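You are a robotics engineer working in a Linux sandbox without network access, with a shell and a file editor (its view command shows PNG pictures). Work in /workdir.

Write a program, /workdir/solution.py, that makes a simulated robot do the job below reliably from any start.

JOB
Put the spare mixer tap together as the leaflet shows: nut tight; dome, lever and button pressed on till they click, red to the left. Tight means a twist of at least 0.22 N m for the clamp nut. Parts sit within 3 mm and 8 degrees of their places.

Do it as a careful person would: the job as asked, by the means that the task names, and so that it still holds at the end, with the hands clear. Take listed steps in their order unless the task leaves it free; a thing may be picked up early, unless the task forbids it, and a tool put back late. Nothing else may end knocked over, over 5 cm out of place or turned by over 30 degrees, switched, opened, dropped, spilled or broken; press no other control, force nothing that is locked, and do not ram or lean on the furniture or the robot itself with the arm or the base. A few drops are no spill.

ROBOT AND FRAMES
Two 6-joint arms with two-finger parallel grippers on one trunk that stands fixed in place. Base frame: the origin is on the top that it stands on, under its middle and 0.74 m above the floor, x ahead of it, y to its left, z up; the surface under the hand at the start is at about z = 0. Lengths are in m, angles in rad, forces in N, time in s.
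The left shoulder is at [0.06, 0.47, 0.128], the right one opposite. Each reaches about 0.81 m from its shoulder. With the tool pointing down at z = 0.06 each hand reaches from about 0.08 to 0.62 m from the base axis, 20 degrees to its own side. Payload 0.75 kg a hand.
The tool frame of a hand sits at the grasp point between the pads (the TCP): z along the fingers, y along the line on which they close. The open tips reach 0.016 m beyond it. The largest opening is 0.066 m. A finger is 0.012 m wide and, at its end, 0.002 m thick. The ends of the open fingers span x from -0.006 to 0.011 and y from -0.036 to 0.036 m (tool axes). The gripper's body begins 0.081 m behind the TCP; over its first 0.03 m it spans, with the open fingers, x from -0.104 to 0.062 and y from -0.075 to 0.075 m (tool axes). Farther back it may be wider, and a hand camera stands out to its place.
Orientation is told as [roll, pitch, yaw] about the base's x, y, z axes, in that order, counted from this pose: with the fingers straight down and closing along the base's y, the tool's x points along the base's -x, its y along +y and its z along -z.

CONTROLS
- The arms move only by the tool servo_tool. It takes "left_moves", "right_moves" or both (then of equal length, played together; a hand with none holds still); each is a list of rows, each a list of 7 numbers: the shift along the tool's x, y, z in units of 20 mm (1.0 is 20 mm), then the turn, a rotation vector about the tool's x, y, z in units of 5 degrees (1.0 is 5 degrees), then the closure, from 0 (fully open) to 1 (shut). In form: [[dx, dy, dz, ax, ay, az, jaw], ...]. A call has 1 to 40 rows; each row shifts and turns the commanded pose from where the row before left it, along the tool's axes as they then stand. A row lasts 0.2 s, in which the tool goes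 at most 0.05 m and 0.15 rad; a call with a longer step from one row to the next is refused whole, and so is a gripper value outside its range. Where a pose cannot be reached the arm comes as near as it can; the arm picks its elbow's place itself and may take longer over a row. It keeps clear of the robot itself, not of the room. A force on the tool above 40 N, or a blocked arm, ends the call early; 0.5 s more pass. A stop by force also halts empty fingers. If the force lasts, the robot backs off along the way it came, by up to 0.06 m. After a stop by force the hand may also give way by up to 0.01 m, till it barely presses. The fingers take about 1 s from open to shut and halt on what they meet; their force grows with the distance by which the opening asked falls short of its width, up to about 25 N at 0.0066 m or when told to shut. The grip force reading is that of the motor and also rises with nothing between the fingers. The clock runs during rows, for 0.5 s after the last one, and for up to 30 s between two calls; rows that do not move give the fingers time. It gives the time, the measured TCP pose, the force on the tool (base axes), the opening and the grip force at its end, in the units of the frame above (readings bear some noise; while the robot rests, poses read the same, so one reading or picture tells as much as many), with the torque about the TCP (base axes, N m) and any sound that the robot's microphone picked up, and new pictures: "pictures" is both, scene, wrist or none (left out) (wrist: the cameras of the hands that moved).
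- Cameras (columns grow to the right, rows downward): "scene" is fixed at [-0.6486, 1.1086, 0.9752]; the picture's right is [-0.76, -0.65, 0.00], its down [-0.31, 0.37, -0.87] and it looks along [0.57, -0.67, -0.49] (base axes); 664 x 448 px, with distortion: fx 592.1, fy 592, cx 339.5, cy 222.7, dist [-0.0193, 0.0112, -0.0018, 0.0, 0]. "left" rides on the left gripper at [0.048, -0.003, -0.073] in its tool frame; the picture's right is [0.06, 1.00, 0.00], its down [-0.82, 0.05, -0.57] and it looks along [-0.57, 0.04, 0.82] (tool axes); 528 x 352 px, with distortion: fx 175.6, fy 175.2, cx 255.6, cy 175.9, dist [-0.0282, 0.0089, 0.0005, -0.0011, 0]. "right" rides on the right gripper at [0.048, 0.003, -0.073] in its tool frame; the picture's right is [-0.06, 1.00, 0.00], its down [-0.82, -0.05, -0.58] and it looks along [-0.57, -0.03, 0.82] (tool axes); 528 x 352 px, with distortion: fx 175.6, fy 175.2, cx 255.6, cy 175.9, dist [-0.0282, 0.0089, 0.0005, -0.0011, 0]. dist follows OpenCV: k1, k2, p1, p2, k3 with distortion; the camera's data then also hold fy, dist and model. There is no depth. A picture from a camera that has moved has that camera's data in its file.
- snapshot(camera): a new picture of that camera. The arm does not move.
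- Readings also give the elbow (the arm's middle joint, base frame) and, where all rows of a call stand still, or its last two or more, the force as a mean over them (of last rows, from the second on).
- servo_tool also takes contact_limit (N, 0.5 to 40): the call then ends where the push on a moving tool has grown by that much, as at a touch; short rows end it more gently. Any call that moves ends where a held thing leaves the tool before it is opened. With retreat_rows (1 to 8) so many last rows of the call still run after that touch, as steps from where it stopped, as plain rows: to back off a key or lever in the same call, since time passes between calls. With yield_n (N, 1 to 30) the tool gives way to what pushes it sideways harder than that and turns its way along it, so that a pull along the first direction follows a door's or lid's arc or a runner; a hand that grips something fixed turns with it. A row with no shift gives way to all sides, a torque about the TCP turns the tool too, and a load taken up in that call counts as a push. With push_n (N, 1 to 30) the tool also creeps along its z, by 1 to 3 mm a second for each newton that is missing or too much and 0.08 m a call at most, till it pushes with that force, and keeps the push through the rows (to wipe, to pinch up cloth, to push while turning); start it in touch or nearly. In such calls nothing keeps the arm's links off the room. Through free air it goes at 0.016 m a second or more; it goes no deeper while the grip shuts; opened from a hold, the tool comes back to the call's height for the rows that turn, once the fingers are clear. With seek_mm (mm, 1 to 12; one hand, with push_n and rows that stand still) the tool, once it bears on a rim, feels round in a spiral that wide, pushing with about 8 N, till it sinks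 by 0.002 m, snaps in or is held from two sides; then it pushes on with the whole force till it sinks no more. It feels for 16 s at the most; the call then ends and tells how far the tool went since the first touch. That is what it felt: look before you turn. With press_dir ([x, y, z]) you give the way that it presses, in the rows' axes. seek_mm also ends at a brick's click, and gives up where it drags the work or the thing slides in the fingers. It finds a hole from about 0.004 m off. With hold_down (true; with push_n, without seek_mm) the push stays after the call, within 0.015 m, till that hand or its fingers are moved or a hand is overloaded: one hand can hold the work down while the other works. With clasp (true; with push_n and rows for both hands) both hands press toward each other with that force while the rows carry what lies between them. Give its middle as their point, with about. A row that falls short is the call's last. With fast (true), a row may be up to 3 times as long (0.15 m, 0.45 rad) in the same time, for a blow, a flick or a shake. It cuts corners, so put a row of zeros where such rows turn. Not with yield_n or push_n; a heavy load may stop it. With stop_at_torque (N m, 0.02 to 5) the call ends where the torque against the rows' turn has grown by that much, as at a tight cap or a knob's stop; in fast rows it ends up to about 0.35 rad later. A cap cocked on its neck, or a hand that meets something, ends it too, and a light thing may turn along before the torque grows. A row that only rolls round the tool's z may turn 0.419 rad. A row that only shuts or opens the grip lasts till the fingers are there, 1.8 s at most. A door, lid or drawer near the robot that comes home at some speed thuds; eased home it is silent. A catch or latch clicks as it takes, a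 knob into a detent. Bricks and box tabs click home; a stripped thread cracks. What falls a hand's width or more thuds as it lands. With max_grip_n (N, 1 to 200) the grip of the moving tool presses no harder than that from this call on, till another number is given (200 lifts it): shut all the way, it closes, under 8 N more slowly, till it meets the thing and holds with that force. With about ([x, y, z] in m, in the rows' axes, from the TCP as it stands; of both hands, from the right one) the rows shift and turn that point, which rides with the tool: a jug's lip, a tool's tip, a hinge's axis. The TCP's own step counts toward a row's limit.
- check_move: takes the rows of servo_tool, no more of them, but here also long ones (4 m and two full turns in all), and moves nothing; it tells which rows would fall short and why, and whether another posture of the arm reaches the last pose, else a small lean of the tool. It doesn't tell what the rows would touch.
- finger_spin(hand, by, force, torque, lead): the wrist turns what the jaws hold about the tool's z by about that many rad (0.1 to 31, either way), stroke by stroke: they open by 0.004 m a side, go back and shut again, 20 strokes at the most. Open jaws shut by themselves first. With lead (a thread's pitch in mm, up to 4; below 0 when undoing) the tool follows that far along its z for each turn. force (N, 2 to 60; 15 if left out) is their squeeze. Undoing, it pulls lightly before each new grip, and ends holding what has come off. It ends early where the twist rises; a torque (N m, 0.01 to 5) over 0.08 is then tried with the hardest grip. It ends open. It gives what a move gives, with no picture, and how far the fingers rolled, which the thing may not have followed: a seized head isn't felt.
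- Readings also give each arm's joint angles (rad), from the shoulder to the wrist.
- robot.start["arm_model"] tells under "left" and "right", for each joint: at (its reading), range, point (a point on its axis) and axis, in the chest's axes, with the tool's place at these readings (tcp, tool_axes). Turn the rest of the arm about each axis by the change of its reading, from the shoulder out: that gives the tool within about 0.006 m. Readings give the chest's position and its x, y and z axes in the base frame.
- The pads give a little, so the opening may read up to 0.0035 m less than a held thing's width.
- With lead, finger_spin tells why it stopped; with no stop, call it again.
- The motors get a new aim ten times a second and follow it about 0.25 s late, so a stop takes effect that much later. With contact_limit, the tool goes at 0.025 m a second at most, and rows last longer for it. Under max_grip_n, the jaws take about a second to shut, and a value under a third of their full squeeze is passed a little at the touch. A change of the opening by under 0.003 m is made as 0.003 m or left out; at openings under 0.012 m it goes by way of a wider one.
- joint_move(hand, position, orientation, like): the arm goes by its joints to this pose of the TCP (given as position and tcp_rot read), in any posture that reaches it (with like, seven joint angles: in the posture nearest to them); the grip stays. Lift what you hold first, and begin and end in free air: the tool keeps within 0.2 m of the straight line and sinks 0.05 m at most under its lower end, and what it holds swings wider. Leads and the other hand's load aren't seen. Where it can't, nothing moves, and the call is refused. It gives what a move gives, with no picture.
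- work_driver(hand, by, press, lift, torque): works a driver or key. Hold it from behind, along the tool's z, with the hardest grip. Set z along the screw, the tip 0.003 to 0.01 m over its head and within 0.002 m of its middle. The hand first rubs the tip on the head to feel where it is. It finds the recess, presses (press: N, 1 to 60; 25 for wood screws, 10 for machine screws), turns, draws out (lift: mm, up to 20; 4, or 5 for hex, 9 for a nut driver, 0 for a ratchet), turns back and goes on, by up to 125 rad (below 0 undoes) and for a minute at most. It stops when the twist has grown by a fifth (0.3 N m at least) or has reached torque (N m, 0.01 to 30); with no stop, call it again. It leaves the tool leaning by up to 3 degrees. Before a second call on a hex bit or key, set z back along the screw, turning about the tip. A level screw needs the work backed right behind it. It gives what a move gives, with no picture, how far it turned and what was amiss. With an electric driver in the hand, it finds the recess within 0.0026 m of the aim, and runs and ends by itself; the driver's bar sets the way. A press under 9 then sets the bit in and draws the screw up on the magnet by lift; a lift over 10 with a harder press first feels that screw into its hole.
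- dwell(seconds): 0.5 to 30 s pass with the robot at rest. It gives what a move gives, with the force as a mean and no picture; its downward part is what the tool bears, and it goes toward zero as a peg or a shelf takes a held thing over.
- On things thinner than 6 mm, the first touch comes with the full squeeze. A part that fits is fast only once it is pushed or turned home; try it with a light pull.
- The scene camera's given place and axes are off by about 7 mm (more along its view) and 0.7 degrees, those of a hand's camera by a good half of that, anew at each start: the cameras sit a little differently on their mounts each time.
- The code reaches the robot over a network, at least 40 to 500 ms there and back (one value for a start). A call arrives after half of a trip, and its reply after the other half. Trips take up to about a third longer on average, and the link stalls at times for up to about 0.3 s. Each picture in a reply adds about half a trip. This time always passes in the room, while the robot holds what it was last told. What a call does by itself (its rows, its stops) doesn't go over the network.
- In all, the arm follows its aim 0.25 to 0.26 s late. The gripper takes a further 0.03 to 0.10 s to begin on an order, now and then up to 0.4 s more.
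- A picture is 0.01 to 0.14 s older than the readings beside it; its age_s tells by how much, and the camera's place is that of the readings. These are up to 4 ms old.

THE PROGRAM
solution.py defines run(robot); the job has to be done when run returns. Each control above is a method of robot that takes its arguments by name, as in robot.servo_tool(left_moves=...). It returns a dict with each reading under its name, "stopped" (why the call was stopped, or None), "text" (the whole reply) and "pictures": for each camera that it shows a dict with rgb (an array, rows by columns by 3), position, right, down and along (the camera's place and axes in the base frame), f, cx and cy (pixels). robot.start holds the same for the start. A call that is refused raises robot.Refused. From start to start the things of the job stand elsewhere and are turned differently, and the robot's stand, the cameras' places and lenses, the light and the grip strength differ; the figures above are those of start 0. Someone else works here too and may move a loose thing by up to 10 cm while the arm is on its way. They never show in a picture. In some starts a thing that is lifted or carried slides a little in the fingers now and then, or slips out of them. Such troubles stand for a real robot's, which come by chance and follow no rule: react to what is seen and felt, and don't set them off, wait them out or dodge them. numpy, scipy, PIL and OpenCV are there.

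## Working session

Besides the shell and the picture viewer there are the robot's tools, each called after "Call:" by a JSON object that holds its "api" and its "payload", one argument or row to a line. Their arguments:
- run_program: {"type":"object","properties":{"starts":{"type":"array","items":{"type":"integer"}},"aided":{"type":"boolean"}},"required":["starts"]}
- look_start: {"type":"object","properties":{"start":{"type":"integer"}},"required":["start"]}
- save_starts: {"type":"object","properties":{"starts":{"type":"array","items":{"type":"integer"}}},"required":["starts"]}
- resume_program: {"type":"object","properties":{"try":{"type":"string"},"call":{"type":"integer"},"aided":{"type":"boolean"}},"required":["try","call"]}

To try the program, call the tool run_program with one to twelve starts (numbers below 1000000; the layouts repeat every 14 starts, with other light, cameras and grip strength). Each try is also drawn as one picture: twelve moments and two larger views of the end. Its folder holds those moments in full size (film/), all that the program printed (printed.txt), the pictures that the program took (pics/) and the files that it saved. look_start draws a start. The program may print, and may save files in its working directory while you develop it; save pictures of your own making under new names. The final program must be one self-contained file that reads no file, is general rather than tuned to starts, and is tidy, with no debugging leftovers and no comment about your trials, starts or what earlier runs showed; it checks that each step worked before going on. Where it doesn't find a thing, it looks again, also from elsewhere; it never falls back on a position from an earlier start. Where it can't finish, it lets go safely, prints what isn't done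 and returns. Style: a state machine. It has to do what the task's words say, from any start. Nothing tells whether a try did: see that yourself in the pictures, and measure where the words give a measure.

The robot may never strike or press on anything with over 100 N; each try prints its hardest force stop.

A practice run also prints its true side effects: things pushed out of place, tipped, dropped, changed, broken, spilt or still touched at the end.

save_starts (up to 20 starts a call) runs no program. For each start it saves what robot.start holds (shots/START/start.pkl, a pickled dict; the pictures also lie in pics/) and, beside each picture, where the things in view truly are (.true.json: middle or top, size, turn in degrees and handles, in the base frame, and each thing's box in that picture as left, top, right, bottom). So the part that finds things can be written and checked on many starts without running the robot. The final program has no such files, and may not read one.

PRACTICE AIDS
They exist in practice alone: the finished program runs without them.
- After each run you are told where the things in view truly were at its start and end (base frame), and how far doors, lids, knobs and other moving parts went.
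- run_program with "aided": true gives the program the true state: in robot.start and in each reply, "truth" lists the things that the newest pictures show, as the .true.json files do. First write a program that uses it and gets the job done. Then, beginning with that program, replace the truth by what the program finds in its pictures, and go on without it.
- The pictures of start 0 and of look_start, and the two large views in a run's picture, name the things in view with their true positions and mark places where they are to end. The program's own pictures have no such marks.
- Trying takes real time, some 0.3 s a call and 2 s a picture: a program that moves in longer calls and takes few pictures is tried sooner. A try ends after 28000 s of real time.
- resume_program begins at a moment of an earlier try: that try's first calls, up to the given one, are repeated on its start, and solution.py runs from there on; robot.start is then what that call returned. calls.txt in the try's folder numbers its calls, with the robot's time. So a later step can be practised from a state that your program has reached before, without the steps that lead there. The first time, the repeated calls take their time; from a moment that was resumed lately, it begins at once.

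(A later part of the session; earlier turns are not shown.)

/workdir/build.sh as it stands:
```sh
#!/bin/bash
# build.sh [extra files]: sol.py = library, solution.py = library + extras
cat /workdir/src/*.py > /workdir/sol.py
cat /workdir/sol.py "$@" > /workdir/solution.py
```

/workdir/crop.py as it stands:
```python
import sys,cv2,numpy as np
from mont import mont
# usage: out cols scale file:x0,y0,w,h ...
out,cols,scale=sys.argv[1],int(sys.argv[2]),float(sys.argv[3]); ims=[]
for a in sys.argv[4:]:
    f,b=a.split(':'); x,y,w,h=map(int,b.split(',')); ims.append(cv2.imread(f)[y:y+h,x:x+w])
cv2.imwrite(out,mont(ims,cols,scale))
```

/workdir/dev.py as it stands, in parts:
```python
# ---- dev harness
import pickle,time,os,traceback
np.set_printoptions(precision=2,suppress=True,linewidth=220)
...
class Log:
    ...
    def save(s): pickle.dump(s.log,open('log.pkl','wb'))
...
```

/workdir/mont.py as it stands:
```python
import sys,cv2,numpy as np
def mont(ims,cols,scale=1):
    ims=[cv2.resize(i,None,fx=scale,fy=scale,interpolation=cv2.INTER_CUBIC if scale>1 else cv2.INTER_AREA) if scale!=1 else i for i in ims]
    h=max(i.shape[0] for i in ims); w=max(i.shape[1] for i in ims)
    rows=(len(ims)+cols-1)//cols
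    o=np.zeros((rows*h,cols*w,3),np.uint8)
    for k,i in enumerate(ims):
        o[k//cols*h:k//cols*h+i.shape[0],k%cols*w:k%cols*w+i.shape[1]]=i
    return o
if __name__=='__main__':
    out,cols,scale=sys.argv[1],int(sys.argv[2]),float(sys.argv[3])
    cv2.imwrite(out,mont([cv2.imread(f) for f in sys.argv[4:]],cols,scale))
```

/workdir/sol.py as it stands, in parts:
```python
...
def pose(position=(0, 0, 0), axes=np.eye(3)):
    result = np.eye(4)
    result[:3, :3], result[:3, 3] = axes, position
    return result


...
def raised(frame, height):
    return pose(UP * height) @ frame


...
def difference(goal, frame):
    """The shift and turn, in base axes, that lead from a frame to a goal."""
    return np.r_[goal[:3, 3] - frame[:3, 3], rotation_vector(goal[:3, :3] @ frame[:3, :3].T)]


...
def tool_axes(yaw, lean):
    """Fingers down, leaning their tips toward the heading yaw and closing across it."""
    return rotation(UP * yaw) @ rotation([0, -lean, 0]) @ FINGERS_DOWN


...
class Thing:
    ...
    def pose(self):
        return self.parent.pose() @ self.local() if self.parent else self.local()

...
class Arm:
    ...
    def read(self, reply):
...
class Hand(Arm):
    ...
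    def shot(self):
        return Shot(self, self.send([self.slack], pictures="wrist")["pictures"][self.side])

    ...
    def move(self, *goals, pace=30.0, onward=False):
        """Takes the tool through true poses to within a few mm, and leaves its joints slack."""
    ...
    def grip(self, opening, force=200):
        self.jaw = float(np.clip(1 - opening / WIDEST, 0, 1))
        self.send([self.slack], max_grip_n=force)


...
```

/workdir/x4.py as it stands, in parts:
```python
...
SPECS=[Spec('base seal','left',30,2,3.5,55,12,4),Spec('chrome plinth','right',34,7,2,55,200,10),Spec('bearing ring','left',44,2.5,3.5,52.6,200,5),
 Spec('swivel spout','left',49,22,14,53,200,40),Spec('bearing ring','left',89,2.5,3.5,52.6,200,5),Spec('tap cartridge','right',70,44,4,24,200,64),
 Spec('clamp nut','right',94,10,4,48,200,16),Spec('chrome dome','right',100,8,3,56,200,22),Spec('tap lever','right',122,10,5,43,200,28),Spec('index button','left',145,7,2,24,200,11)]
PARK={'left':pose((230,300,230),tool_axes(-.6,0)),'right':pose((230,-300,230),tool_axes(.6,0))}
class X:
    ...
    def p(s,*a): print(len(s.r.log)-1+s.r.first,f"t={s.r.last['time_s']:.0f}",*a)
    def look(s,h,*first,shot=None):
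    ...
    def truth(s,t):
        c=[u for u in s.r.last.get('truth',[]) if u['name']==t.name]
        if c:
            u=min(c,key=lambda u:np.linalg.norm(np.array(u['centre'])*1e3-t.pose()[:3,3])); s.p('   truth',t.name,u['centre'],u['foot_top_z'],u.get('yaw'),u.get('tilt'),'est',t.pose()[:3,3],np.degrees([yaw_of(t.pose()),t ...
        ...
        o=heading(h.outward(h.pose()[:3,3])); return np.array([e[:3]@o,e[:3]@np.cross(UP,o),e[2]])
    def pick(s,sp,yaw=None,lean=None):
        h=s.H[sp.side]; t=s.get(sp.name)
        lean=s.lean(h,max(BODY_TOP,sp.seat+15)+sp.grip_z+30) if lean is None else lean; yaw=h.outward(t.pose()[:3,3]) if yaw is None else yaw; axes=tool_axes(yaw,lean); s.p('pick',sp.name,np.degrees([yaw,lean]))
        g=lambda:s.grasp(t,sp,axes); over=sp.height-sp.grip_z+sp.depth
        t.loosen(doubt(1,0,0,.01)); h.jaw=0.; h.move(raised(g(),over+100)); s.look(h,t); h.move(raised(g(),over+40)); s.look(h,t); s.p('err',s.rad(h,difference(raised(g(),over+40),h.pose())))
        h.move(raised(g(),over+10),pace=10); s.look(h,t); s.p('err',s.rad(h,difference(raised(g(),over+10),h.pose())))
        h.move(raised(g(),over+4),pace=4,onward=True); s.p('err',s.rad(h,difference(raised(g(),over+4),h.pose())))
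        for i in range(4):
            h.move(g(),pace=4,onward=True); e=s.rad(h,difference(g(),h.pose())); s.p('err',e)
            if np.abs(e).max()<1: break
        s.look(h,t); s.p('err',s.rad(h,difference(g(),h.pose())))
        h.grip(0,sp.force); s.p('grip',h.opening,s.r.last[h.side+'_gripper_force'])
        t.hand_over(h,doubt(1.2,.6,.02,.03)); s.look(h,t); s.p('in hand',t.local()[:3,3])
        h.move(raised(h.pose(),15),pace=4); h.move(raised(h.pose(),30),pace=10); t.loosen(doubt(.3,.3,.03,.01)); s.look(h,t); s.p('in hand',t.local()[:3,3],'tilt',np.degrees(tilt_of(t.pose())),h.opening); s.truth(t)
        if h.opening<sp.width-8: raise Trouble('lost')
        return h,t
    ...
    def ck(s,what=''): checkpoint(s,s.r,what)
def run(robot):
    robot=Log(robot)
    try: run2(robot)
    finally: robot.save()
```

Call:
{"api": "run_program", "payload": {
  "starts": [1,2,3],
  "aided": true
}}

```text
start 1: the program crashed; ended at 27 s after 16 calls; force stops 0; side effects: none; picture: runs/020_start1/film.png
truly, at the start (base frame, m): tap body middle [0.29, -0.002, 0.054], turned 135.0 degrees; base seal middle [0.249, 0.197, 0.014], turned -91.0 degrees; chrome plinth middle [0.252, -0.218, 0.009], turned -89.0 degrees; bearing ring middle [0.337, 0.196, 0.015], turned -91.0 degrees; swivel spout middle [0.371, 0.283, 0.033], turned -91.0 degrees; bearing ring middle [0.425, 0.194, 0.015], turned -91.0 degrees; tap cartridge middle [0.428, -0.303, 0.036], turned -89.0 degrees; clamp nut middle [0.34, -0.216, 0.012], turned -89.0 degrees; chrome dome middle [0.428, -0.214, 0.015], turned -89.0 degrees; tap lever middle [0.294, -0.305, 0.018], turned -89.0 degrees; index button middle [0.26, 0.381, 0.006], turned 152.0 degrees; yellow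 tray middle [0.341, -0.26, 0.006], turned -89.0 degrees; green tray middle [0.337, 0.24, 0.013], turned -91.0 degrees; tap leaflet middle [0.604, -0.001, 0.133], turned -90.0 degrees; yellow tea towel middle [0.288, -0.587, 0.028], its own corners [[0.285, -0.63, 0.001], [0.256, -0.708, 0.001], [0.338, -0.592, 0.001], [0.334, -0.452, 0.001]], 19% lying open
truly, at the end (base frame, m): tap body middle [0.29, -0.002, 0.054], turned 135.0 degrees; base seal middle [0.248, 0.197, 0.014], turned -87.0 degrees; chrome plinth middle [0.252, -0.218, 0.009], turned -89.0 degrees; bearing ring middle [0.337, 0.196, 0.015], turned -91.0 degrees; swivel spout middle [0.371, 0.283, 0.033], turned -91.0 degrees; bearing ring middle [0.425, 0.194, 0.015], turned -91.0 degrees; tap cartridge middle [0.428, -0.303, 0.036], turned -89.0 degrees; clamp nut middle [0.34, -0.216, 0.012], turned -89.0 degrees; chrome dome middle [0.428, -0.214, 0.015], turned -89.0 degrees; tap lever middle [0.294, -0.305, 0.018], turned -89.0 degrees; index button middle [0.26, 0.381, 0.006], turned 152.0 degrees; green tray middle [0.337, 0.24, 0.013], turned -91.0 degrees; yellow tray middle [0.341, -0.26, 0.006], turned -89.0 degrees; yellow tea towel middle [0.288, -0.587, 0.028], its own corners [[0.285, -0.63, 0.001], [0.256, -0.708, 0.001], [0.338, -0.592, 0.001], [0.334, -0.452, 0.001]], 19% lying open; tap leaflet middle [0.604, -0.001, 0.133], turned -90.0 degrees
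0 t=0 look l {'tray': 0.71, 'body': 0.87} cam moved [-1.44  5.96  0.73 -0.25  0.06 -4.92]
0 t=0 look r {'tray': 1.0, 'body': 0.95} cam moved [-0.32  6.03  1.23 -1.47 -1.65 -0.02]
True /workdir/runs/020_start1
1 t=3 pick base seal [-55.3   5. ]
3 t=7 look l {'tray': 1.0, 'body': 0.86, 'seal': 0.77} cam moved [ 1.44 -1.32  0.27 -0.16 -0.14 -0.42]
5 t=10 look l {'tray': 1.0, 'body': 0.82, 'seal': 0.79, 'ring': 1.0} cam moved [ 0.41 -0.34  0.46  0.23 -0.03 -0.06]
5 t=10 err [ 0.61 -0.18 -2.1 ]
7 t=13 look l {'tray': 1.0, 'body': 0.86, 'seal': 0.78, 'ring': 1.0} cam moved [-0.26 -0.29  0.32  0.27  0.02  0.02]
7 t=13 err [ 1.23 -0.04 -1.02]
8 t=14 err [-0.21  0.41  1.1 ]
9 t=16 err [-0.14  0.03 -1.28]
10 t=18 err [ 0.17 -0.05 -0.27]
11 t=18 look l {'tray': 0.96, 'body': 0.91, 'seal': 0.77, 'ring': 1.0} cam moved [ 0.03 -0.02  0.57  0.08 -0.04 -0.03]
11 t=18 err [ 0.16 -0.14 -0.71]
12 t=20 grip 54.699999999999996 10.0
13 t=21 look l {'tray': 1.0, 'body': 0.87, 'seal': 0.77} cam moved [-0.02 -0.01  0.03  0.01  0.01  0.01]
13 t=21 in hand [ 3.01  0.07 15.71]
   >> 14 servo_tool ['stopped in row 6 (left hand): the held thing left the tool; the commanded pose is now the measured one']
16 t=27 look l {'tray': 1.0, 'seal': 0.08, 'ring': 1.0} cam moved [ 0.3  -0.16 -0.27 -0.02  0.06 -0.01]
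16 t=27 in hand [ 3.01  0.07 15.71] tilt 1.2500968320184658 0.0
16 t=27    truth base seal [0.248, 0.197, 0.014] [0.012, 0.016] -87.0 0 est [248.28 199.64  53.86] [-91.07   1.25]
Traceback (most recent call last):
  File "solution.py", line 916, in run
    try: run2(robot)
         ~~~~^^^^^^^
  File "solution.py", line 922, in run2
    h,t=s.pick(sp); yaw=s.carry(h,t,BODY_TOP); s.lineup(h,t,BODY_TOP,yaw); s.ck(sp.name+' lined up')
        ~~~~~~^^^^
  File "solution.py", line 888, in pick
    if h.opening<sp.width-8: raise Trouble('lost')
                             ^^^^^^^^^^^^^^^^^^^^^
<run_path>.Trouble: lost

start 2: the program crashed; ended at 27 s after 15 calls; force stops 0; side effects: none; picture: runs/020_start2/film.png
truly, at the start (base frame, m): tap body middle [0.36, -0.014, 0.054], turned 50.0 degrees; base seal middle [0.252, 0.191, 0.014], turned -90.0 degrees; chrome plinth middle [0.243, -0.206, 0.009], turned -91.0 degrees; bearing ring middle [0.34, 0.191, 0.015], turned -90.0 degrees; swivel spout middle [0.372, 0.279, 0.033], turned -90.0 degrees; bearing ring middle [0.428, 0.191, 0.015], turned -90.0 degrees; tap cartridge middle [0.416, -0.296, 0.036], turned -91.0 degrees; clamp nut middle [0.331, -0.207, 0.012], turned -91.0 degrees; chrome dome middle [0.419, -0.208, 0.015], turned -91.0 degrees; tap lever middle [0.282, -0.294, 0.018], turned -91.0 degrees; index button middle [0.23, 0.359, 0.006], turned -160.0 degrees; green tray middle [0.34, 0.235, 0.013], turned -90.0 degrees; yellow tray middle [0.33, -0.251, 0.006], turned -91.0 degrees; tap leaflet middle [0.615, -0.015, 0.133], turned -90.0 degrees
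truly, at the end (base frame, m): tap body middle [0.36, -0.014, 0.054], turned 50.0 degrees; base seal middle [0.253, 0.192, 0.014], turned -87.0 degrees; chrome plinth middle [0.243, -0.206, 0.009], turned -91.0 degrees; bearing ring middle [0.34, 0.191, 0.015], turned -90.0 degrees; swivel spout middle [0.372, 0.279, 0.033], turned -90.0 degrees; bearing ring middle [0.428, 0.191, 0.015], turned -90.0 degrees; tap cartridge middle [0.416, -0.296, 0.036], turned -91.0 degrees; clamp nut middle [0.331, -0.207, 0.012], turned -91.0 degrees; chrome dome middle [0.419, -0.208, 0.015], turned -91.0 degrees; tap lever middle [0.282, -0.294, 0.018], turned -91.0 degrees; green tray middle [0.34, 0.235, 0.013], turned -90.0 degrees; yellow tray middle [0.33, -0.251, 0.006], turned -91.0 degrees; yellow tea towel middle [0.288, -0.587, 0.028], its own corners [[0.285, -0.63, 0.001], [0.256, -0.708, 0.001], [0.338, -0.592, 0.001], [0.334, -0.452, 0.001]], 19% lying open; tap leaflet middle [0.615, -0.015, 0.133], turned -90.0 degrees
0 t=0 look l {'tray': 0.88, 'body': 0.21} cam moved [-17.31  -5.09 -15.14   2.49  -0.71  -4.28]
0 t=0 look r {'tray': 1.0, 'body': 0.91} cam moved [-1.39  0.66  0.52 -0.81 -0.9   1.88]
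True /workdir/runs/020_start2
1 t=3 pick base seal [-55.47  10.  ]
3 t=7 look l {'tray': 0.62, 'body': 0.83, 'seal': 0.77} cam moved [11.87 -3.74 11.39 -1.46 -1.42  0.31]
5 t=10 look l {'tray': 0.58, 'body': 0.83, 'seal': 0.76, 'ring': 0.35} cam moved [-0.08 -0.98  0.64 -0.05 -0.16 -0.07]
5 t=10 err [-1.34 -0.47 -3.45]
7 t=14 look l {'tray': 0.58, 'body': 0.81, 'seal': 0.78} cam moved [ 0.02  0.26  0.74  0.11 -0.01  0.01]
7 t=14 err [ 0.55 -0.35 -1.94]
8 t=16 err [2.12 0.56 1.21]
9 t=18 err [-0.99 -0.47  0.36]
10 t=19 look l {'tray': 0.56, 'body': 0.81, 'seal': 0.83} cam moved [ 0.13  0.24  1.02 -0.03  0.01 -0.04]
10 t=19 err [-1.16 -0.53 -0.77]
11 t=21 grip 54.199999999999996 10.1
12 t=22 look l {'tray': 0.48, 'body': 0.85, 'seal': 0.73} cam moved [ 0.04  0.09  0.2   0.02  0.01 -0.03]
12 t=22 in hand [ 4.7   0.06 15.94]
   >> 13 servo_tool ['stopped in row 5 (left hand): the held thing left the tool; the commanded pose is now the measured one']
15 t=27 look l {'tray': 0.05, 'body': 0.79, 'seal': 0.03, 'ring': 0.95} cam moved [ 1.87 -0.11  0.7   0.2  -0.05 -0.19]
15 t=27 in hand [ 4.67  0.06 16.02] tilt 1.0710465492636914 0.0
15 t=27    truth base seal [0.253, 0.192, 0.014] [0.012, 0.016] -87.0 0 est [250.38 190.33  54.29] [-90.05   1.07]
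Traceback (most recent call last):
  File "solution.py", line 916, in run
    try: run2(robot)
         ~~~~^^^^^^^
  File "solution.py", line 922, in run2
    h,t=s.pick(sp); yaw=s.carry(h,t,BODY_TOP); s.lineup(h,t,BODY_TOP,yaw); s.ck(sp.name+' lined up')
        ~~~~~~^^^^
  File "solution.py", line 888, in pick
    if h.opening<sp.width-8: raise Trouble('lost')
                             ^^^^^^^^^^^^^^^^^^^^^
<run_path>.Trouble: lost

start 3: the program crashed; ended at 26 s after 16 calls; force stops 0; side effects: none; picture: runs/020_start3/film.png
truly, at the start (base frame, m): tap body middle [0.282, 0.0, 0.054], turned -130.0 degrees; base seal middle [0.252, 0.191, 0.014], turned -90.0 degrees; chrome plinth middle [0.252, -0.221, 0.009], turned -90.0 degrees; bearing ring middle [0.34, 0.191, 0.015], turned -90.0 degrees; swivel spout middle [0.372, 0.279, 0.033], turned -90.0 degrees; bearing ring middle [0.428, 0.191, 0.015], turned -90.0 degrees; tap cartridge middle [0.427, -0.309, 0.036], turned -90.0 degrees; clamp nut middle [0.34, -0.221, 0.012], turned -90.0 degrees; chrome dome middle [0.428, -0.221, 0.015], turned -90.0 degrees; tap lever middle [0.292, -0.309, 0.018], turned -90.0 degrees; index button middle [0.271, 0.378, 0.006], turned 40.0 degrees; green tray middle [0.34, 0.235, 0.013], turned -90.0 degrees; yellow tray middle [0.34, -0.265, 0.006], turned -90.0 degrees; tap leaflet middle [0.606, -0.002, 0.133], turned -87.0 degrees
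truly, at the end (base frame, m): tap body middle [0.282, 0.0, 0.054], turned -130.0 degrees; base seal middle [0.252, 0.192, 0.014], turned -86.0 degrees; chrome plinth middle [0.252, -0.221, 0.009], turned -90.0 degrees; bearing ring middle [0.34, 0.192, 0.015], turned -90.0 degrees; swivel spout middle [0.373, 0.28, 0.033], turned -90.0 degrees; bearing ring middle [0.428, 0.191, 0.015], turned -90.0 degrees; tap cartridge middle [0.427, -0.309, 0.036], turned -90.0 degrees; clamp nut middle [0.34, -0.221, 0.012], turned -90.0 degrees; chrome dome middle [0.428, -0.221, 0.015], turned -90.0 degrees; tap lever middle [0.292, -0.309, 0.018], turned -90.0 degrees; index button middle [0.271, 0.378, 0.006], turned 40.0 degrees; green tray middle [0.34, 0.236, 0.013], turned -90.0 degrees; yellow tray middle [0.34, -0.265, 0.006], turned -90.0 degrees; yellow tea towel middle [0.288, -0.587, 0.028], its own corners [[0.285, -0.63, 0.001], [0.256, -0.708, 0.001], [0.338, -0.592, 0.001], [0.334, -0.453, 0.001]], 19% lying open; tap leaflet middle [0.606, -0.002, 0.133], turned -87.0 degrees
0 t=0 look l {'tray': 0.93, 'body': 0.86} cam moved [-2.17 -2.8  -4.51  0.01 -2.21  0.29]
0 t=0 look r {'tray': 1.0, 'body': 0.81} cam moved [-0.17  3.89  2.9  -2.27 -0.52  0.41]
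True /workdir/runs/020_start3
1 t=3 pick base seal [-55.46   5.  ]
3 t=7 look l {'tray': 1.0, 'body': 0.91, 'seal': 0.77} cam moved [ 0.63  0.52 -0.27 -0.05  0.05 -0.08]
5 t=10 look l {'tray': 1.0, 'body': 0.85, 'seal': 0.77, 'ring': 1.0} cam moved [ 0.02  0.26  0.04  0.16  0.05 -0.01]
5 t=10 err [-0.09 -0.29 -2.16]
7 t=13 look l {'tray': 1.0, 'body': 0.87, 'seal': 0.79, 'ring': 1.0} cam moved [ 0.02 -0.48  0.42  0.16  0.06  0.09]
7 t=13 err [-1.44 -0.2   0.07]
8 t=14 err [ 0.97  0.49 -1.31]
9 t=16 err [ 1.06 -0.72  0.5 ]
10 t=18 err [ 0.61 -0.65  0.2 ]
11 t=18 look l {'tray': 1.0, 'body': 0.89, 'seal': 0.79, 'ring': 1.0} cam moved [ 0.23 -0.1   0.27  0.08  0.02 -0.02]
11 t=18 err [ 0.24 -0.66 -0.41]
12 t=20 grip 54.5 9.4
13 t=21 look l {'tray': 1.0, 'body': 0.89, 'seal': 0.73} cam moved [-0.03 -0.    0.09 -0.02  0.01 -0.01]
13 t=21 in hand [ 3.17  0.06 15.54]
   >> 14 servo_tool ['stopped in row 5 (left hand): the held thing left the tool; the commanded pose is now the measured one']
16 t=26 look l {'tray': 0.94, 'body': 1.0, 'seal': 0.06, 'ring': 0.97} cam moved [ 0.15 -0.63 -0.08  0.06  0.02  0.03]
16 t=26 in hand [ 3.17  0.07 15.53] tilt 1.7318938659576413 0.0
16 t=26    truth base seal [0.252, 0.192, 0.014] [0.012, 0.016] -86.0 0 est [253.27 193.97  51.79] [-89.86   1.73]
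Traceback (most recent call last):
  File "solution.py", line 916, in run
    try: run2(robot)
         ~~~~^^^^^^^
  File "solution.py", line 922, in run2
    h,t=s.pick(sp); yaw=s.carry(h,t,BODY_TOP); s.lineup(h,t,BODY_TOP,yaw); s.ck(sp.name+' lined up')
        ~~~~~~^^^^
  File "solution.py", line 888, in pick
    if h.opening<sp.width-8: raise Trouble('lost')
                             ^^^^^^^^^^^^^^^^^^^^^
<run_path>.Trouble: lost
```

```bash
cd /workdir && python3 - <<'EOF'
import re
s=open('dev.py').read()
s=s.replace("import pickle,time,os,traceback","import pickle,time,os,traceback,builtins\ndef print(*a,**k):\n    with open('log.txt','a') as f: builtins.print(*a,file=f,**k)\nif not os.getcwd().startswith('/workdir/runs'): print=builtins.print")
open('dev.py','w').write(s)
s=open('x4.py').read()
s=s.replace("""        h.grip(0,sp.force); s.p('grip'""","""        if stop: return h,t
        h.grip(0,sp.force); s.p('grip'""").replace("def pick(s,sp,yaw=None,lean=None):","def pick(s,sp,yaw=None,lean=None,stop=False):")
s=s.replace("    finally: robot.save()","    except Exception: print(traceback.format_exc())\n    finally: robot.save()")
open('x4.py','w').write(s)
EOF
cat > y.py <<'EOF'
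def run2(robot):
    s=X(robot); sp=SPECS[0]; o=s.H['right']
    o.move(PARK['right']); h,t=s.pick(sp,stop=True)
    c=t.pose()[:3,3]
    o.move(pose((190,0,150),tool_axes(1.2,.5)),pose(c+[-35,-85,30],tool_axes(1.2,.8))); s.look(o); s.ck()
    h.grip(0,12); s.look(o); s.look(h); s.p(h.opening)
    g=h.pose()
    for z in range(3,19,3):
        h.move(raised(g,z),pace=4,onward=z>3); s.p(z,difference(h.pose(),g)[:3],h.opening,robot.last['left_force']); s.look(o); s.truth(t)
EOF
./build.sh dev.py x4.py y.py; python3 -c "import solution"
```

```text
(no output)
```

Call:
{"api": "run_program", "payload": {
  "starts": [0],
  "aided": true
}}

```text
start 0: the program ran to its end; ended at 42 s after 27 calls; force stops 0; side effects: mixer seal is still touched; picture: runs/021_start0/film.png
truly, at the start (base frame, m): tap body middle [0.352, -0.004, 0.054], turned -153.0 degrees; base seal middle [0.241, 0.176, 0.014], turned -89.0 degrees; chrome plinth middle [0.249, -0.229, 0.009], turned -91.0 degrees; bearing ring middle [0.329, 0.177, 0.015], turned -89.0 degrees; swivel spout middle [0.36, 0.266, 0.033], turned -89.0 degrees; bearing ring middle [0.417, 0.179, 0.015], turned -89.0 degrees; tap cartridge middle [0.422, -0.32, 0.036], turned -91.0 degrees; clamp nut middle [0.337, -0.23, 0.012], turned -91.0 degrees; chrome dome middle [0.425, -0.232, 0.015], turned -91.0 degrees; tap lever middle [0.288, -0.318, 0.018], turned -91.0 degrees; index button middle [0.2, 0.373, 0.006], turned -87.0 degrees; green tray middle [0.328, 0.221, 0.013], turned -89.0 degrees; yellow tray middle [0.336, -0.274, 0.006], turned -91.0 degrees; tap leaflet middle [0.607, 0.014, 0.133], turned -90.0 degrees
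truly, at the end (base frame, m): tap body middle [0.352, -0.004, 0.054], turned -153.0 degrees; base seal middle [0.263, 0.189, 0.028], turned -88.0 degrees; chrome plinth middle [0.249, -0.229, 0.009], turned -91.0 degrees; bearing ring middle [0.329, 0.178, 0.015], turned -89.0 degrees; swivel spout middle [0.36, 0.267, 0.033], turned -89.0 degrees; bearing ring middle [0.417, 0.179, 0.015], turned -89.0 degrees; tap cartridge middle [0.422, -0.32, 0.036], turned -91.0 degrees; clamp nut middle [0.337, -0.23, 0.012], turned -91.0 degrees; chrome dome middle [0.425, -0.232, 0.015], turned -91.0 degrees; tap lever middle [0.288, -0.318, 0.018], turned -91.0 degrees; index button middle [0.2, 0.373, 0.006], turned -87.0 degrees; green tray middle [0.329, 0.222, 0.013], turned -89.0 degrees; yellow tray middle [0.336, -0.274, 0.006], turned -91.0 degrees; tap leaflet middle [0.607, 0.014, 0.133], turned -90.0 degrees
```

```bash
cd /workdir/runs/021_start0 && tail -32 log.txt | cut -c1-200; ls pics/*.png
```

```text
5 t=10 look l {'tray': 1.0, 'body': 0.78, 'seal': 0.77, 'ring': 1.0} cam moved [ 0.76 -0.12  1.07  0.06  0.1  -0.12]
5 t=10 err [-0.76 -0.29 -2.76]
7 t=13 look l {'tray': 0.92, 'body': 0.85, 'seal': 0.76} cam moved [-0.07 -0.11  0.48  0.24  0.18  0.  ]
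7 t=13 err [-0.03 -0.37 -1.39]
8 t=15 err [0.22 0.47 0.58]
9 t=16 err [-0.34 -0.44 -0.59]
10 t=17 look l {'tray': 0.96, 'body': 0.8, 'seal': 0.74} cam moved [ 0.23 -0.14  0.53  0.1   0.09  0.03]
10 t=17 err [-0.52 -0.52 -1.11]
12 t=23 look r {'tray': 0.67, 'body': 0.87, 'seal': 0.49} cam moved [-2.31 -4.23 -0.94  0.65  1.16  0.54]
CHECKPOINT 12 
14 t=26 look r {'tray': 0.7, 'body': 0.8, 'seal': 0.54} cam moved [-0.1  -0.18 -0.08  0.05  0.02  0.02]
15 t=27 look l {'tray': 0.87, 'body': 0.8, 'seal': 0.17} cam moved [-0.12 -0.04  0.12  0.05  0.   -0.01]
15 t=27 53.400000000000006
16 t=28 3 [-0.12  0.9   1.13] 53.400000000000006 [-0.8, -1.4, -5.4]
17 t=29 look r {'tray': 0.6, 'body': 0.8, 'seal': 0.26} cam moved [ 0.08 -0.14 -0.07  0.03  0.02  0.03]
17 t=29    truth base seal [0.242, 0.178, 0.015] [0.013, 0.017] -88.0 0 est [241.05 175.77  11.9 ] [-89.     0.03]
   >> 18 servo_tool ['stopped in row 4 (left hand): the held thing left the tool; the commanded pose is now the measured one']
18 t=31 6 [0.57 0.72 7.36] 25.0 [1.3, -0.5, -1.0]
19 t=32 look r {'tray': 0.67, 'body': 0.8, 'seal': 0.13} cam moved [-0.02 -0.11 -0.06  0.01  0.01  0.02]
19 t=32    truth base seal [0.263, 0.189, 0.015] [0.008, 0.023] -91.0 8 est [241.05 175.78  11.9 ] [-89.     0.03]
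20 t=33 9 [-0.64  0.92  7.37] 4.8 [0.6, -0.7, 0.1]
21 t=34 look r {'tray': 0.77, 'body': 0.77, 'seal': 0.23} cam moved [ 0.03 -0.14 -0.09  0.02 -0.    0.03]
21 t=34    truth base seal [0.262, 0.19, 0.017] [0.014, 0.021] -88.0 3 est [241.05 175.79  11.9 ] [-89.     0.03]
22 t=36 12 [-0.52  0.23 10.72] 4.8 [1.7, -0.7, -3.7]
23 t=37 look r {'tray': 0.68, 'body': 0.77, 'seal': 0.18} cam moved [ 0.   -0.03 -0.15  0.01  0.02  0.03]
23 t=37    truth base seal [0.262, 0.189, 0.021] [0.017, 0.024] -88.0 3 est [241.05 175.8   11.89] [-89.     0.03]
24 t=38 15 [-0.27  0.32 14.56] 4.8 [-0.7, -0.3, -3.9]
25 t=39 look r {'tray': 0.76, 'body': 0.77, 'seal': 0.23} cam moved [ 0.03 -0.06 -0.15  0.02 -0.    0.02]
25 t=39    truth base seal [0.263, 0.189, 0.024] [0.021, 0.028] -88.0 3 est [241.05 175.81  11.89] [-89.     0.03]
26 t=41 18 [ 0.37  0.06 17.96] 4.8 [2.8, -6.0, -1.5]
27 t=42 look r {'tray': 0.73, 'body': 0.77, 'seal': 0.21} cam moved [ 0.05 -0.09 -0.1   0.02 -0.    0.03]
27 t=42    truth base seal [0.263, 0.189, 0.028] [0.024, 0.031] -88.0 3 est [241.05 175.82  11.89] [-89.     0.03]
pics/000_left.png
pics/000_right.png
pics/000_scene.png
pics/004_left.png
pics/006_left.png
pics/009_left.png
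pics/012_left.png
pics/015_right.png
pics/017_right.png
pics/018_left.png
pics/021_right.png
pics/023_right.png
pics/026_right.png
pics/028_right.png
pics/031_right.png
pics/033_right.png
```

```bash
cd /workdir && P=runs/021_start0/pics; python3 crop.py v/a.png 3 3 $P/015_right.png:170,100,180,150 $P/017_right.png:170,100,180,150 $P/018_left.png:170,70,180,150 $P/021_right.png:170,100,180,150 $P/023_right.png:170,100,180,150 $P/033_right.png:170,100,180,150
```

```text
(no output)
```

View /workdir/v/a.png

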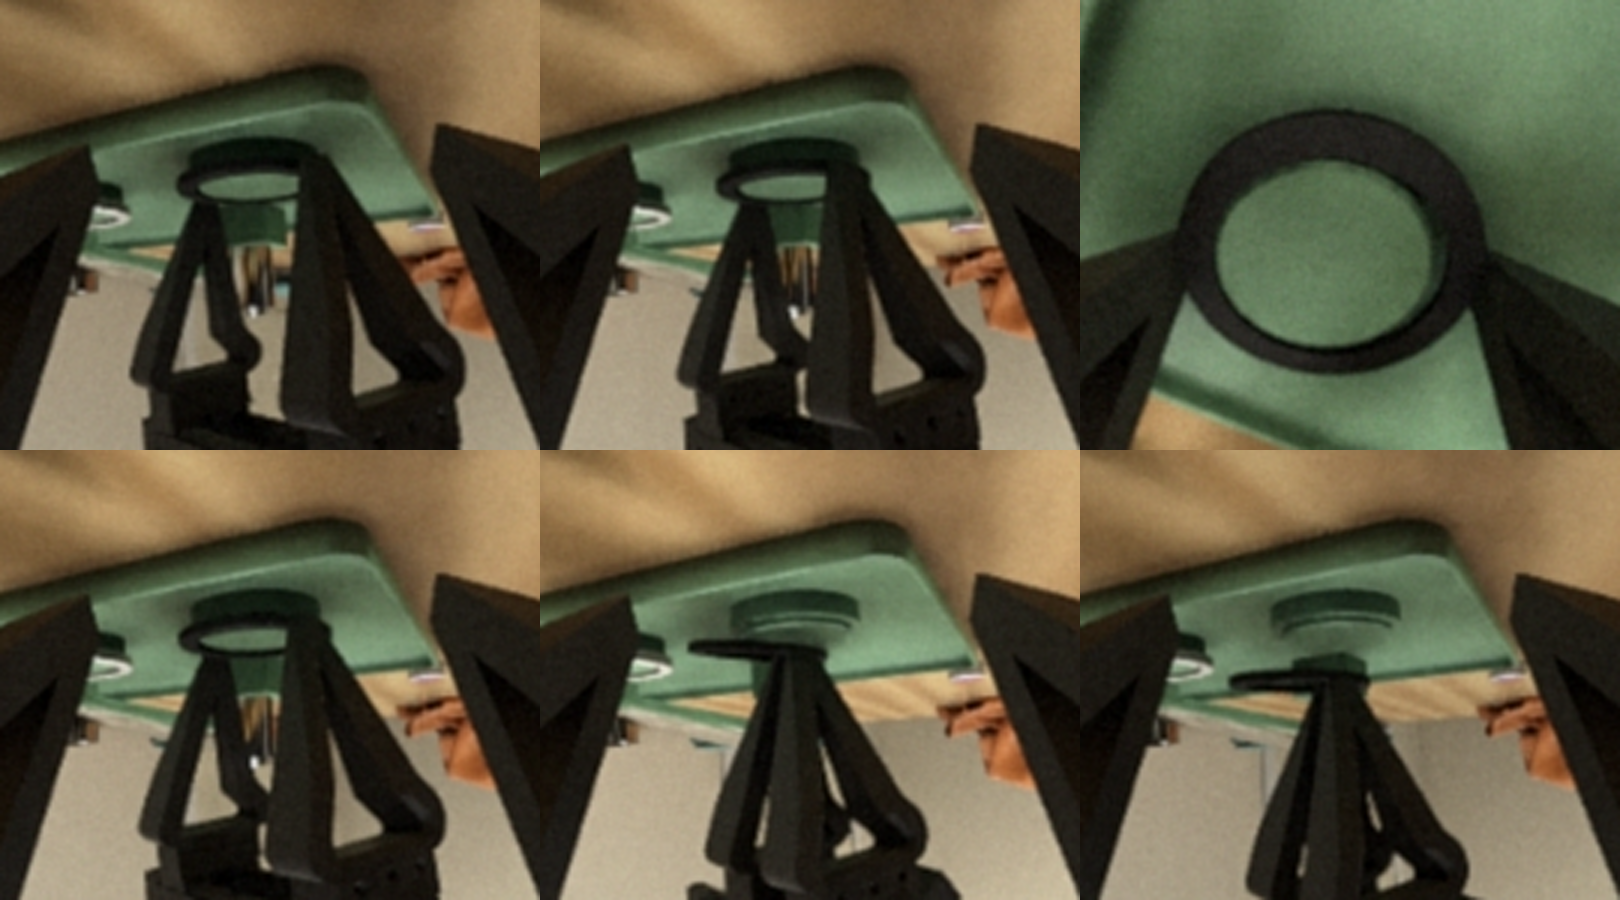

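```bash
cd /workdir && cat > y.py <<'EOF'
def run2(robot):
    k=int(os.getcwd().split('start')[-1])
    s=X(robot); sp=SPECS[0]; o=s.H['right']; sp.depth,sp.force={0:(7,12),1:(3.5,200),3:(7,200)}[k]
    o.move(PARK['right']); h,t=s.pick(sp,stop=True)
    c=t.pose()[:3,3]
    o.move(pose((190,0,150),tool_axes(1.2,.5)),pose(c+[-35,-85,40],tool_axes(1.2,.8))); s.look(o); s.ck()
    h.grip(0,sp.force); s.look(o); s.look(h); s.p(h.opening,robot.last['left_gripper_force'])
    g=h.pose()
    for z in range(3,19,3):
        h.move(raised(g,z),pace=4,onward=z>3); s.p(z,difference(h.pose(),g)[:3],h.opening,robot.last['left_force']); o.shot(); s.truth(t)
    s.look(h)
EOF
./build.sh dev.py x4.py y.py; python3 -c "import solution"
```

```text
(no output)
```

Call:
{"api": "run_program", "payload": {
  "starts": [0,1,3],
  "aided": true
}}

```text
start 0: the program ran to its end; ended at 44 s after 29 calls; force stops 0; side effects: none; picture: runs/022_start0/film.png
truly, at the start (base frame, m): tap body middle [0.352, -0.004, 0.054], turned -153.0 degrees; base seal middle [0.241, 0.176, 0.014], turned -89.0 degrees; chrome plinth middle [0.249, -0.229, 0.009], turned -91.0 degrees; bearing ring middle [0.329, 0.177, 0.015], turned -89.0 degrees; swivel spout middle [0.36, 0.266, 0.033], turned -89.0 degrees; bearing ring middle [0.417, 0.179, 0.015], turned -89.0 degrees; tap cartridge middle [0.422, -0.32, 0.036], turned -91.0 degrees; clamp nut middle [0.337, -0.23, 0.012], turned -91.0 degrees; chrome dome middle [0.425, -0.232, 0.015], turned -91.0 degrees; tap lever middle [0.288, -0.318, 0.018], turned -91.0 degrees; index button middle [0.2, 0.373, 0.006], turned -87.0 degrees; green tray middle [0.328, 0.221, 0.013], turned -89.0 degrees; yellow tray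 middle [0.336, -0.274, 0.006], turned -91.0 degrees; tap leaflet middle [0.607, 0.014, 0.133], turned -90.0 degrees
truly, at the end (base frame, m): tap body middle [0.352, -0.004, 0.054], turned -153.0 degrees; base seal middle [0.241, 0.175, 0.015], turned -90.0 degrees; chrome plinth middle [0.249, -0.229, 0.009], turned -91.0 degrees; bearing ring middle [0.327, 0.178, 0.015], turned -89.0 degrees; swivel spout middle [0.359, 0.266, 0.033], turned -89.0 degrees; bearing ring middle [0.415, 0.179, 0.015], turned -89.0 degrees; tap cartridge middle [0.422, -0.32, 0.036], turned -91.0 degrees; clamp nut middle [0.337, -0.23, 0.012], turned -91.0 degrees; chrome dome middle [0.425, -0.232, 0.015], turned -91.0 degrees; tap lever middle [0.288, -0.318, 0.018], turned -91.0 degrees; index button middle [0.2, 0.373, 0.006], turned -87.0 degrees; green tray middle [0.327, 0.222, 0.013], turned -89.0 degrees; yellow tray middle [0.336, -0.274, 0.006], turned -91.0 degrees; tap leaflet middle [0.607, 0.014, 0.133], turned -90.0 degrees

start 1: the program ran to its end; ended at 44 s after 28 calls; force stops 1, the hardest at 102 N; side effects: mixer seal is still touched; picture: runs/022_start1/film.png
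truly, at the start (base frame, m): tap body middle [0.29, -0.002, 0.054], turned 135.0 degrees; base seal middle [0.249, 0.197, 0.014], turned -91.0 degrees; chrome plinth middle [0.252, -0.218, 0.009], turned -89.0 degrees; bearing ring middle [0.337, 0.196, 0.015], turned -91.0 degrees; swivel spout middle [0.371, 0.283, 0.033], turned -91.0 degrees; bearing ring middle [0.425, 0.194, 0.015], turned -91.0 degrees; tap cartridge middle [0.428, -0.303, 0.036], turned -89.0 degrees; clamp nut middle [0.34, -0.216, 0.012], turned -89.0 degrees; chrome dome middle [0.428, -0.214, 0.015], turned -89.0 degrees; tap lever middle [0.294, -0.305, 0.018], turned -89.0 degrees; index button middle [0.26, 0.381, 0.006], turned 152.0 degrees; yellow tray middle [0.341, -0.26, 0.006], turned -89.0 degrees; green tray middle [0.337, 0.24, 0.013], turned -91.0 degrees; tap leaflet middle [0.604, -0.001, 0.133], turned -90.0 degrees; yellow tea towel middle [0.288, -0.587, 0.028], its own corners [[0.285, -0.63, 0.001], [0.256, -0.708, 0.001], [0.338, -0.592, 0.001], [0.334, -0.452, 0.001]], 19% lying open
truly, at the end (base frame, m): tap body middle [0.29, -0.002, 0.054], turned 135.0 degrees; base seal middle [0.229, 0.183, 0.03], turned -102.0 degrees; chrome plinth middle [0.252, -0.218, 0.009], turned -89.0 degrees; bearing ring middle [0.337, 0.194, 0.015], turned -90.0 degrees; swivel spout middle [0.371, 0.283, 0.033], turned -91.0 degrees; bearing ring middle [0.425, 0.194, 0.015], turned -91.0 degrees; tap cartridge middle [0.428, -0.303, 0.036], turned -89.0 degrees; clamp nut middle [0.34, -0.216, 0.012], turned -89.0 degrees; chrome dome middle [0.428, -0.214, 0.015], turned -89.0 degrees; tap lever middle [0.294, -0.305, 0.018], turned -89.0 degrees; index button middle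 [0.26, 0.381, 0.006], turned 152.0 degrees; green tray middle [0.337, 0.238, 0.013], turned -90.0 degrees; yellow tray middle [0.341, -0.26, 0.006], turned -89.0 degrees; tap leaflet middle [0.604, -0.001, 0.133], turned -90.0 degrees

start 3: the program ran to its end; ended at 44 s after 28 calls; force stops 0; side effects: mixer body is still touched; picture: runs/022_start3/film.png
truly, at the start (base frame, m): tap body middle [0.282, 0.0, 0.054], turned -130.0 degrees; base seal middle [0.252, 0.191, 0.014], turned -90.0 degrees; chrome plinth middle [0.252, -0.221, 0.009], turned -90.0 degrees; bearing ring middle [0.34, 0.191, 0.015], turned -90.0 degrees; swivel spout middle [0.372, 0.279, 0.033], turned -90.0 degrees; bearing ring middle [0.428, 0.191, 0.015], turned -90.0 degrees; tap cartridge middle [0.427, -0.309, 0.036], turned -90.0 degrees; clamp nut middle [0.34, -0.221, 0.012], turned -90.0 degrees; chrome dome middle [0.428, -0.221, 0.015], turned -90.0 degrees; tap lever middle [0.292, -0.309, 0.018], turned -90.0 degrees; index button middle [0.271, 0.378, 0.006], turned 40.0 degrees; green tray middle [0.34, 0.235, 0.013], turned -90.0 degrees; yellow tray middle [0.34, -0.265, 0.006], turned -90.0 degrees; tap leaflet middle [0.606, -0.002, 0.133], turned -87.0 degrees
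truly, at the end (base frame, m): tap body middle [0.282, 0.0, 0.054], turned -130.0 degrees; base seal middle [0.256, 0.192, 0.015], turned -86.0 degrees; chrome plinth middle [0.252, -0.221, 0.009], turned -90.0 degrees; bearing ring middle [0.342, 0.193, 0.015], turned -90.0 degrees; swivel spout middle [0.375, 0.281, 0.033], turned -90.0 degrees; bearing ring middle [0.431, 0.193, 0.015], turned -90.0 degrees; tap cartridge middle [0.427, -0.309, 0.036], turned -90.0 degrees; clamp nut middle [0.34, -0.221, 0.012], turned -90.0 degrees; chrome dome middle [0.428, -0.221, 0.015], turned -90.0 degrees; tap lever middle [0.292, -0.309, 0.018], turned -90.0 degrees; index button middle [0.271, 0.378, 0.006], turned 40.0 degrees; green tray middle [0.343, 0.238, 0.013], turned -90.0 degrees; yellow tray middle [0.34, -0.265, 0.006], turned -90.0 degrees; tap leaflet middle [0.606, -0.002, 0.133], turned -87.0 degrees
```

```bash
cd /workdir/runs/ && for d in 022*; do echo $d; tail -16 $d/log.txt | cut -c1-110; done; ls 022_start0/pics/*.png
```

```text
022_start0
16 t=28 53.400000000000006 12.1
17 t=30 3 [0.38 1.2  1.51] 53.400000000000006 [-1.3, -1.0, -1.2]
18 t=31    truth base seal [0.24, 0.177, 0.015] [0.013, 0.017] -89.0 0 est [241.04 175.66  11.87] [-89.     0.
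   >> 19 servo_tool ['stopped in row 4 (left hand): the held thing left the tool; the commanded pose is now th
19 t=33 6 [-0.21  1.    5.88] 40.0 [0.6, 1.0, 2.3]
20 t=34    truth base seal [0.241, 0.175, 0.017] [0.015, 0.019] -88.0 0 est [241.04 175.66  11.87] [-89.     0
21 t=35 9 [-0.86  1.67  5.8 ] 40.0 [0.1, -0.4, -3.2]
22 t=36    truth base seal [0.24, 0.176, 0.017] [0.015, 0.019] -88.0 0 est [241.04 175.66  11.87] [-89.     0.
   >> 23 servo_tool ['stopped in row 5 (left hand): the held thing left the tool; the commanded pose is now th
23 t=37 12 [-0.2  -0.93 13.25] 18.2 [0.1, 0.7, -0.9]
24 t=38    truth base seal [0.241, 0.175, 0.015] [0.01, 0.02] -90.0 5 est [241.04 175.66  11.87] [-89.     0.0
25 t=40 15 [-0.72  0.47 12.99] 0.0 [-0.2, 1.0, -4.4]
26 t=40    truth base seal [0.241, 0.175, 0.015] [0.009, 0.021] -90.0 5 est [241.04 175.66  11.87] [-89.     0
27 t=42 18 [-0.25  0.35 16.67] 0.0 [1.0, -3.4, -2.0]
28 t=43    truth base seal [0.241, 0.175, 0.015] [0.009, 0.021] -90.0 5 est [241.04 175.66  11.87] [-89.     0
29 t=44 look l {'tray': 0.45, 'body': 0.87, 'seal': 0.46, 'ring': 0.64} cam moved [ 0.6   0.42  0.04 -0.04  0.
022_start1
15 t=27 look l {'tray': 1.0, 'body': 0.72, 'seal': 0.62} cam moved [-0.15  0.09  0.04  0.    0.   -0.  ]
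15 t=27 54.0 32.3
   >> 16 servo_tool ['stopped in row 3 (left hand): the force on the tool passed its limit at 102 N (the readi
16 t=30 3 [2.93 0.6  6.81] 19.099999999999998 [-3.4, 3.7, 0.6]
17 t=30    truth base seal [0.232, 0.185, 0.019] [0.017, 0.022] -103.0 1 est [248.87 197.99  11.94] [-91.     
18 t=32 6 [0.11 1.13 4.49] 6.1000000000000005 [0.7, -1.2, 0.2]
19 t=33    truth base seal [0.229, 0.185, 0.017] [0.015, 0.02] -101.0 1 est [248.87 197.99  11.94] [-91.     0
20 t=35 9 [-0.29  1.43  6.19] 6.1000000000000005 [2.4, -3.1, -0.7]
21 t=36    truth base seal [0.228, 0.185, 0.019] [0.017, 0.021] -102.0 1 est [248.87 197.99  11.94] [-91.     
22 t=37 12 [-0.07 -0.25 11.11] 6.1000000000000005 [0.0, 1.7, -4.0]
23 t=38    truth base seal [0.229, 0.183, 0.024] [0.022, 0.026] -101.0 1 est [248.87 197.99  11.94] [-91.     
24 t=40 15 [-0.37 -0.04 15.2 ] 6.1000000000000005 [-0.5, 0.0, -2.8]
25 t=41    truth base seal [0.228, 0.183, 0.028] [0.026, 0.03] -102.0 0 est [248.87 197.99  11.94] [-91.     0
26 t=42 18 [-0.26  0.07 17.01] 6.1000000000000005 [2.7, -5.5, -2.1]
27 t=43    truth base seal [0.228, 0.183, 0.03] [0.027, 0.032] -102.0 1 est [248.87 197.99  11.94] [-91.     0
28 t=44 look l {'tray': 0.68, 'body': 0.89, 'seal': 0.12, 'ring': 0.36} cam moved [ 0.41 -0.06 -0.14  0.01  0.
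022_start3
15 t=28 look l {'tray': 1.0, 'body': 0.76, 'seal': 0.3} cam moved [-0.03 -0.06  0.01  0.04 -0.   -0.  ]
15 t=28 53.8 32.8
16 t=29 3 [-0.56  1.32  0.27] 53.8 [1.1, 1.0, -3.0]
17 t=30    truth base seal [0.252, 0.193, 0.014] [0.012, 0.017] -89.0 0 est [252.31 191.94  11.97] [-90.     0
18 t=32 6 [-0.41  0.79  3.82] 46.1 [-1.6, 2.0, -9.0]
19 t=33    truth base seal [0.255, 0.189, 0.019] [0.017, 0.021] -81.0 0 est [252.31 191.94  11.97] [-90.     0
20 t=34 9 [-0.19  0.15  8.11] 46.1 [5.0, -7.0, -6.9]
21 t=35    truth base seal [0.255, 0.188, 0.023] [0.02, 0.026] -81.0 1 est [252.31 191.94  11.97] [-90.     0.
22 t=37 12 [-0.75 -0.16 12.56] 46.1 [1.7, -3.5, -5.4]
23 t=38    truth base seal [0.255, 0.188, 0.027] [0.024, 0.03] -81.0 2 est [252.31 191.94  11.97] [-90.     0.
   >> 24 servo_tool ['stopped in row 3 (left hand): the held thing left the tool; the commanded pose is now th
24 t=40 15 [ 0.87  0.26 14.87] 0.0 [-0.4, -1.9, 1.6]
25 t=40    truth base seal [0.256, 0.192, 0.015] [0.01, 0.02] -86.0 4 est [252.31 191.94  11.97] [-90.     0.0
26 t=42 18 [-0.89  1.1  15.12] 0.0 [2.0, -2.2, -2.1]
27 t=43    truth base seal [0.256, 0.192, 0.015] [0.01, 0.02] -86.0 4 est [252.31 191.94  11.97] [-90.     0.0
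28 t=44 look l {'tray': 0.13, 'body': 0.85, 'seal': 0.13, 'ring': 0.19} cam moved [ 0.01 -0.04 -0.06  0.04  0.
022_start0/pics/000_left.png
022_start0/pics/000_right.png
022_start0/pics/000_scene.png
022_start0/pics/004_left.png
022_start0/pics/006_left.png
022_start0/pics/009_left.png
022_start0/pics/014_left.png
022_start0/pics/017_right.png
022_start0/pics/019_right.png
022_start0/pics/020_left.png
022_start0/pics/023_right.png
022_start0/pics/025_right.png
022_start0/pics/027_right.png
022_start0/pics/030_right.png
022_start0/pics/032_right.png
022_start0/pics/035_right.png
022_start0/pics/036_left.png
```

```bash
cd /workdir && P=runs/022_start0/pics; Q=runs/022_start3/pics; ls $Q/*.png $Q/../../022_start1/pics/*.png| xargs -n1 basename | tr '\n' ' '; python3 crop.py v/a.png 4 3 $P/019_right.png:195,100,130,110 $P/023_right.png:195,100,130,110 $P/025_right.png:195,100,130,110 $P/030_right.png:195,100,130,110 $(ls $Q/*right.png | sed -n '4,7p' | sed 's/$/:195,100,130,110/')  $(ls runs/022_start1/pics/*right.png | sed -n '3,5p' | sed 's/$/:195,100,130,110/') $(ls runs/022_start1/pics/*left.png | tail -1 | sed 's/$/:195,70,130,110/')
```

```text
000_left.png 000_right.png 000_scene.png 004_left.png 006_left.png 009_left.png 012_left.png 016_right.png 018_right.png 019_left.png 022_right.png 024_right.png 026_right.png 029_right.png 031_right.png 034_right.png 035_left.png 000_left.png 000_right.png 000_scene.png 004_left.png 006_left.png 009_left.png 012_left.png 016_right.png 018_right.png 019_left.png 022_right.png 024_right.png 027_right.png 029_right.png 032_right.png 034_right.png 035_left.png 
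```

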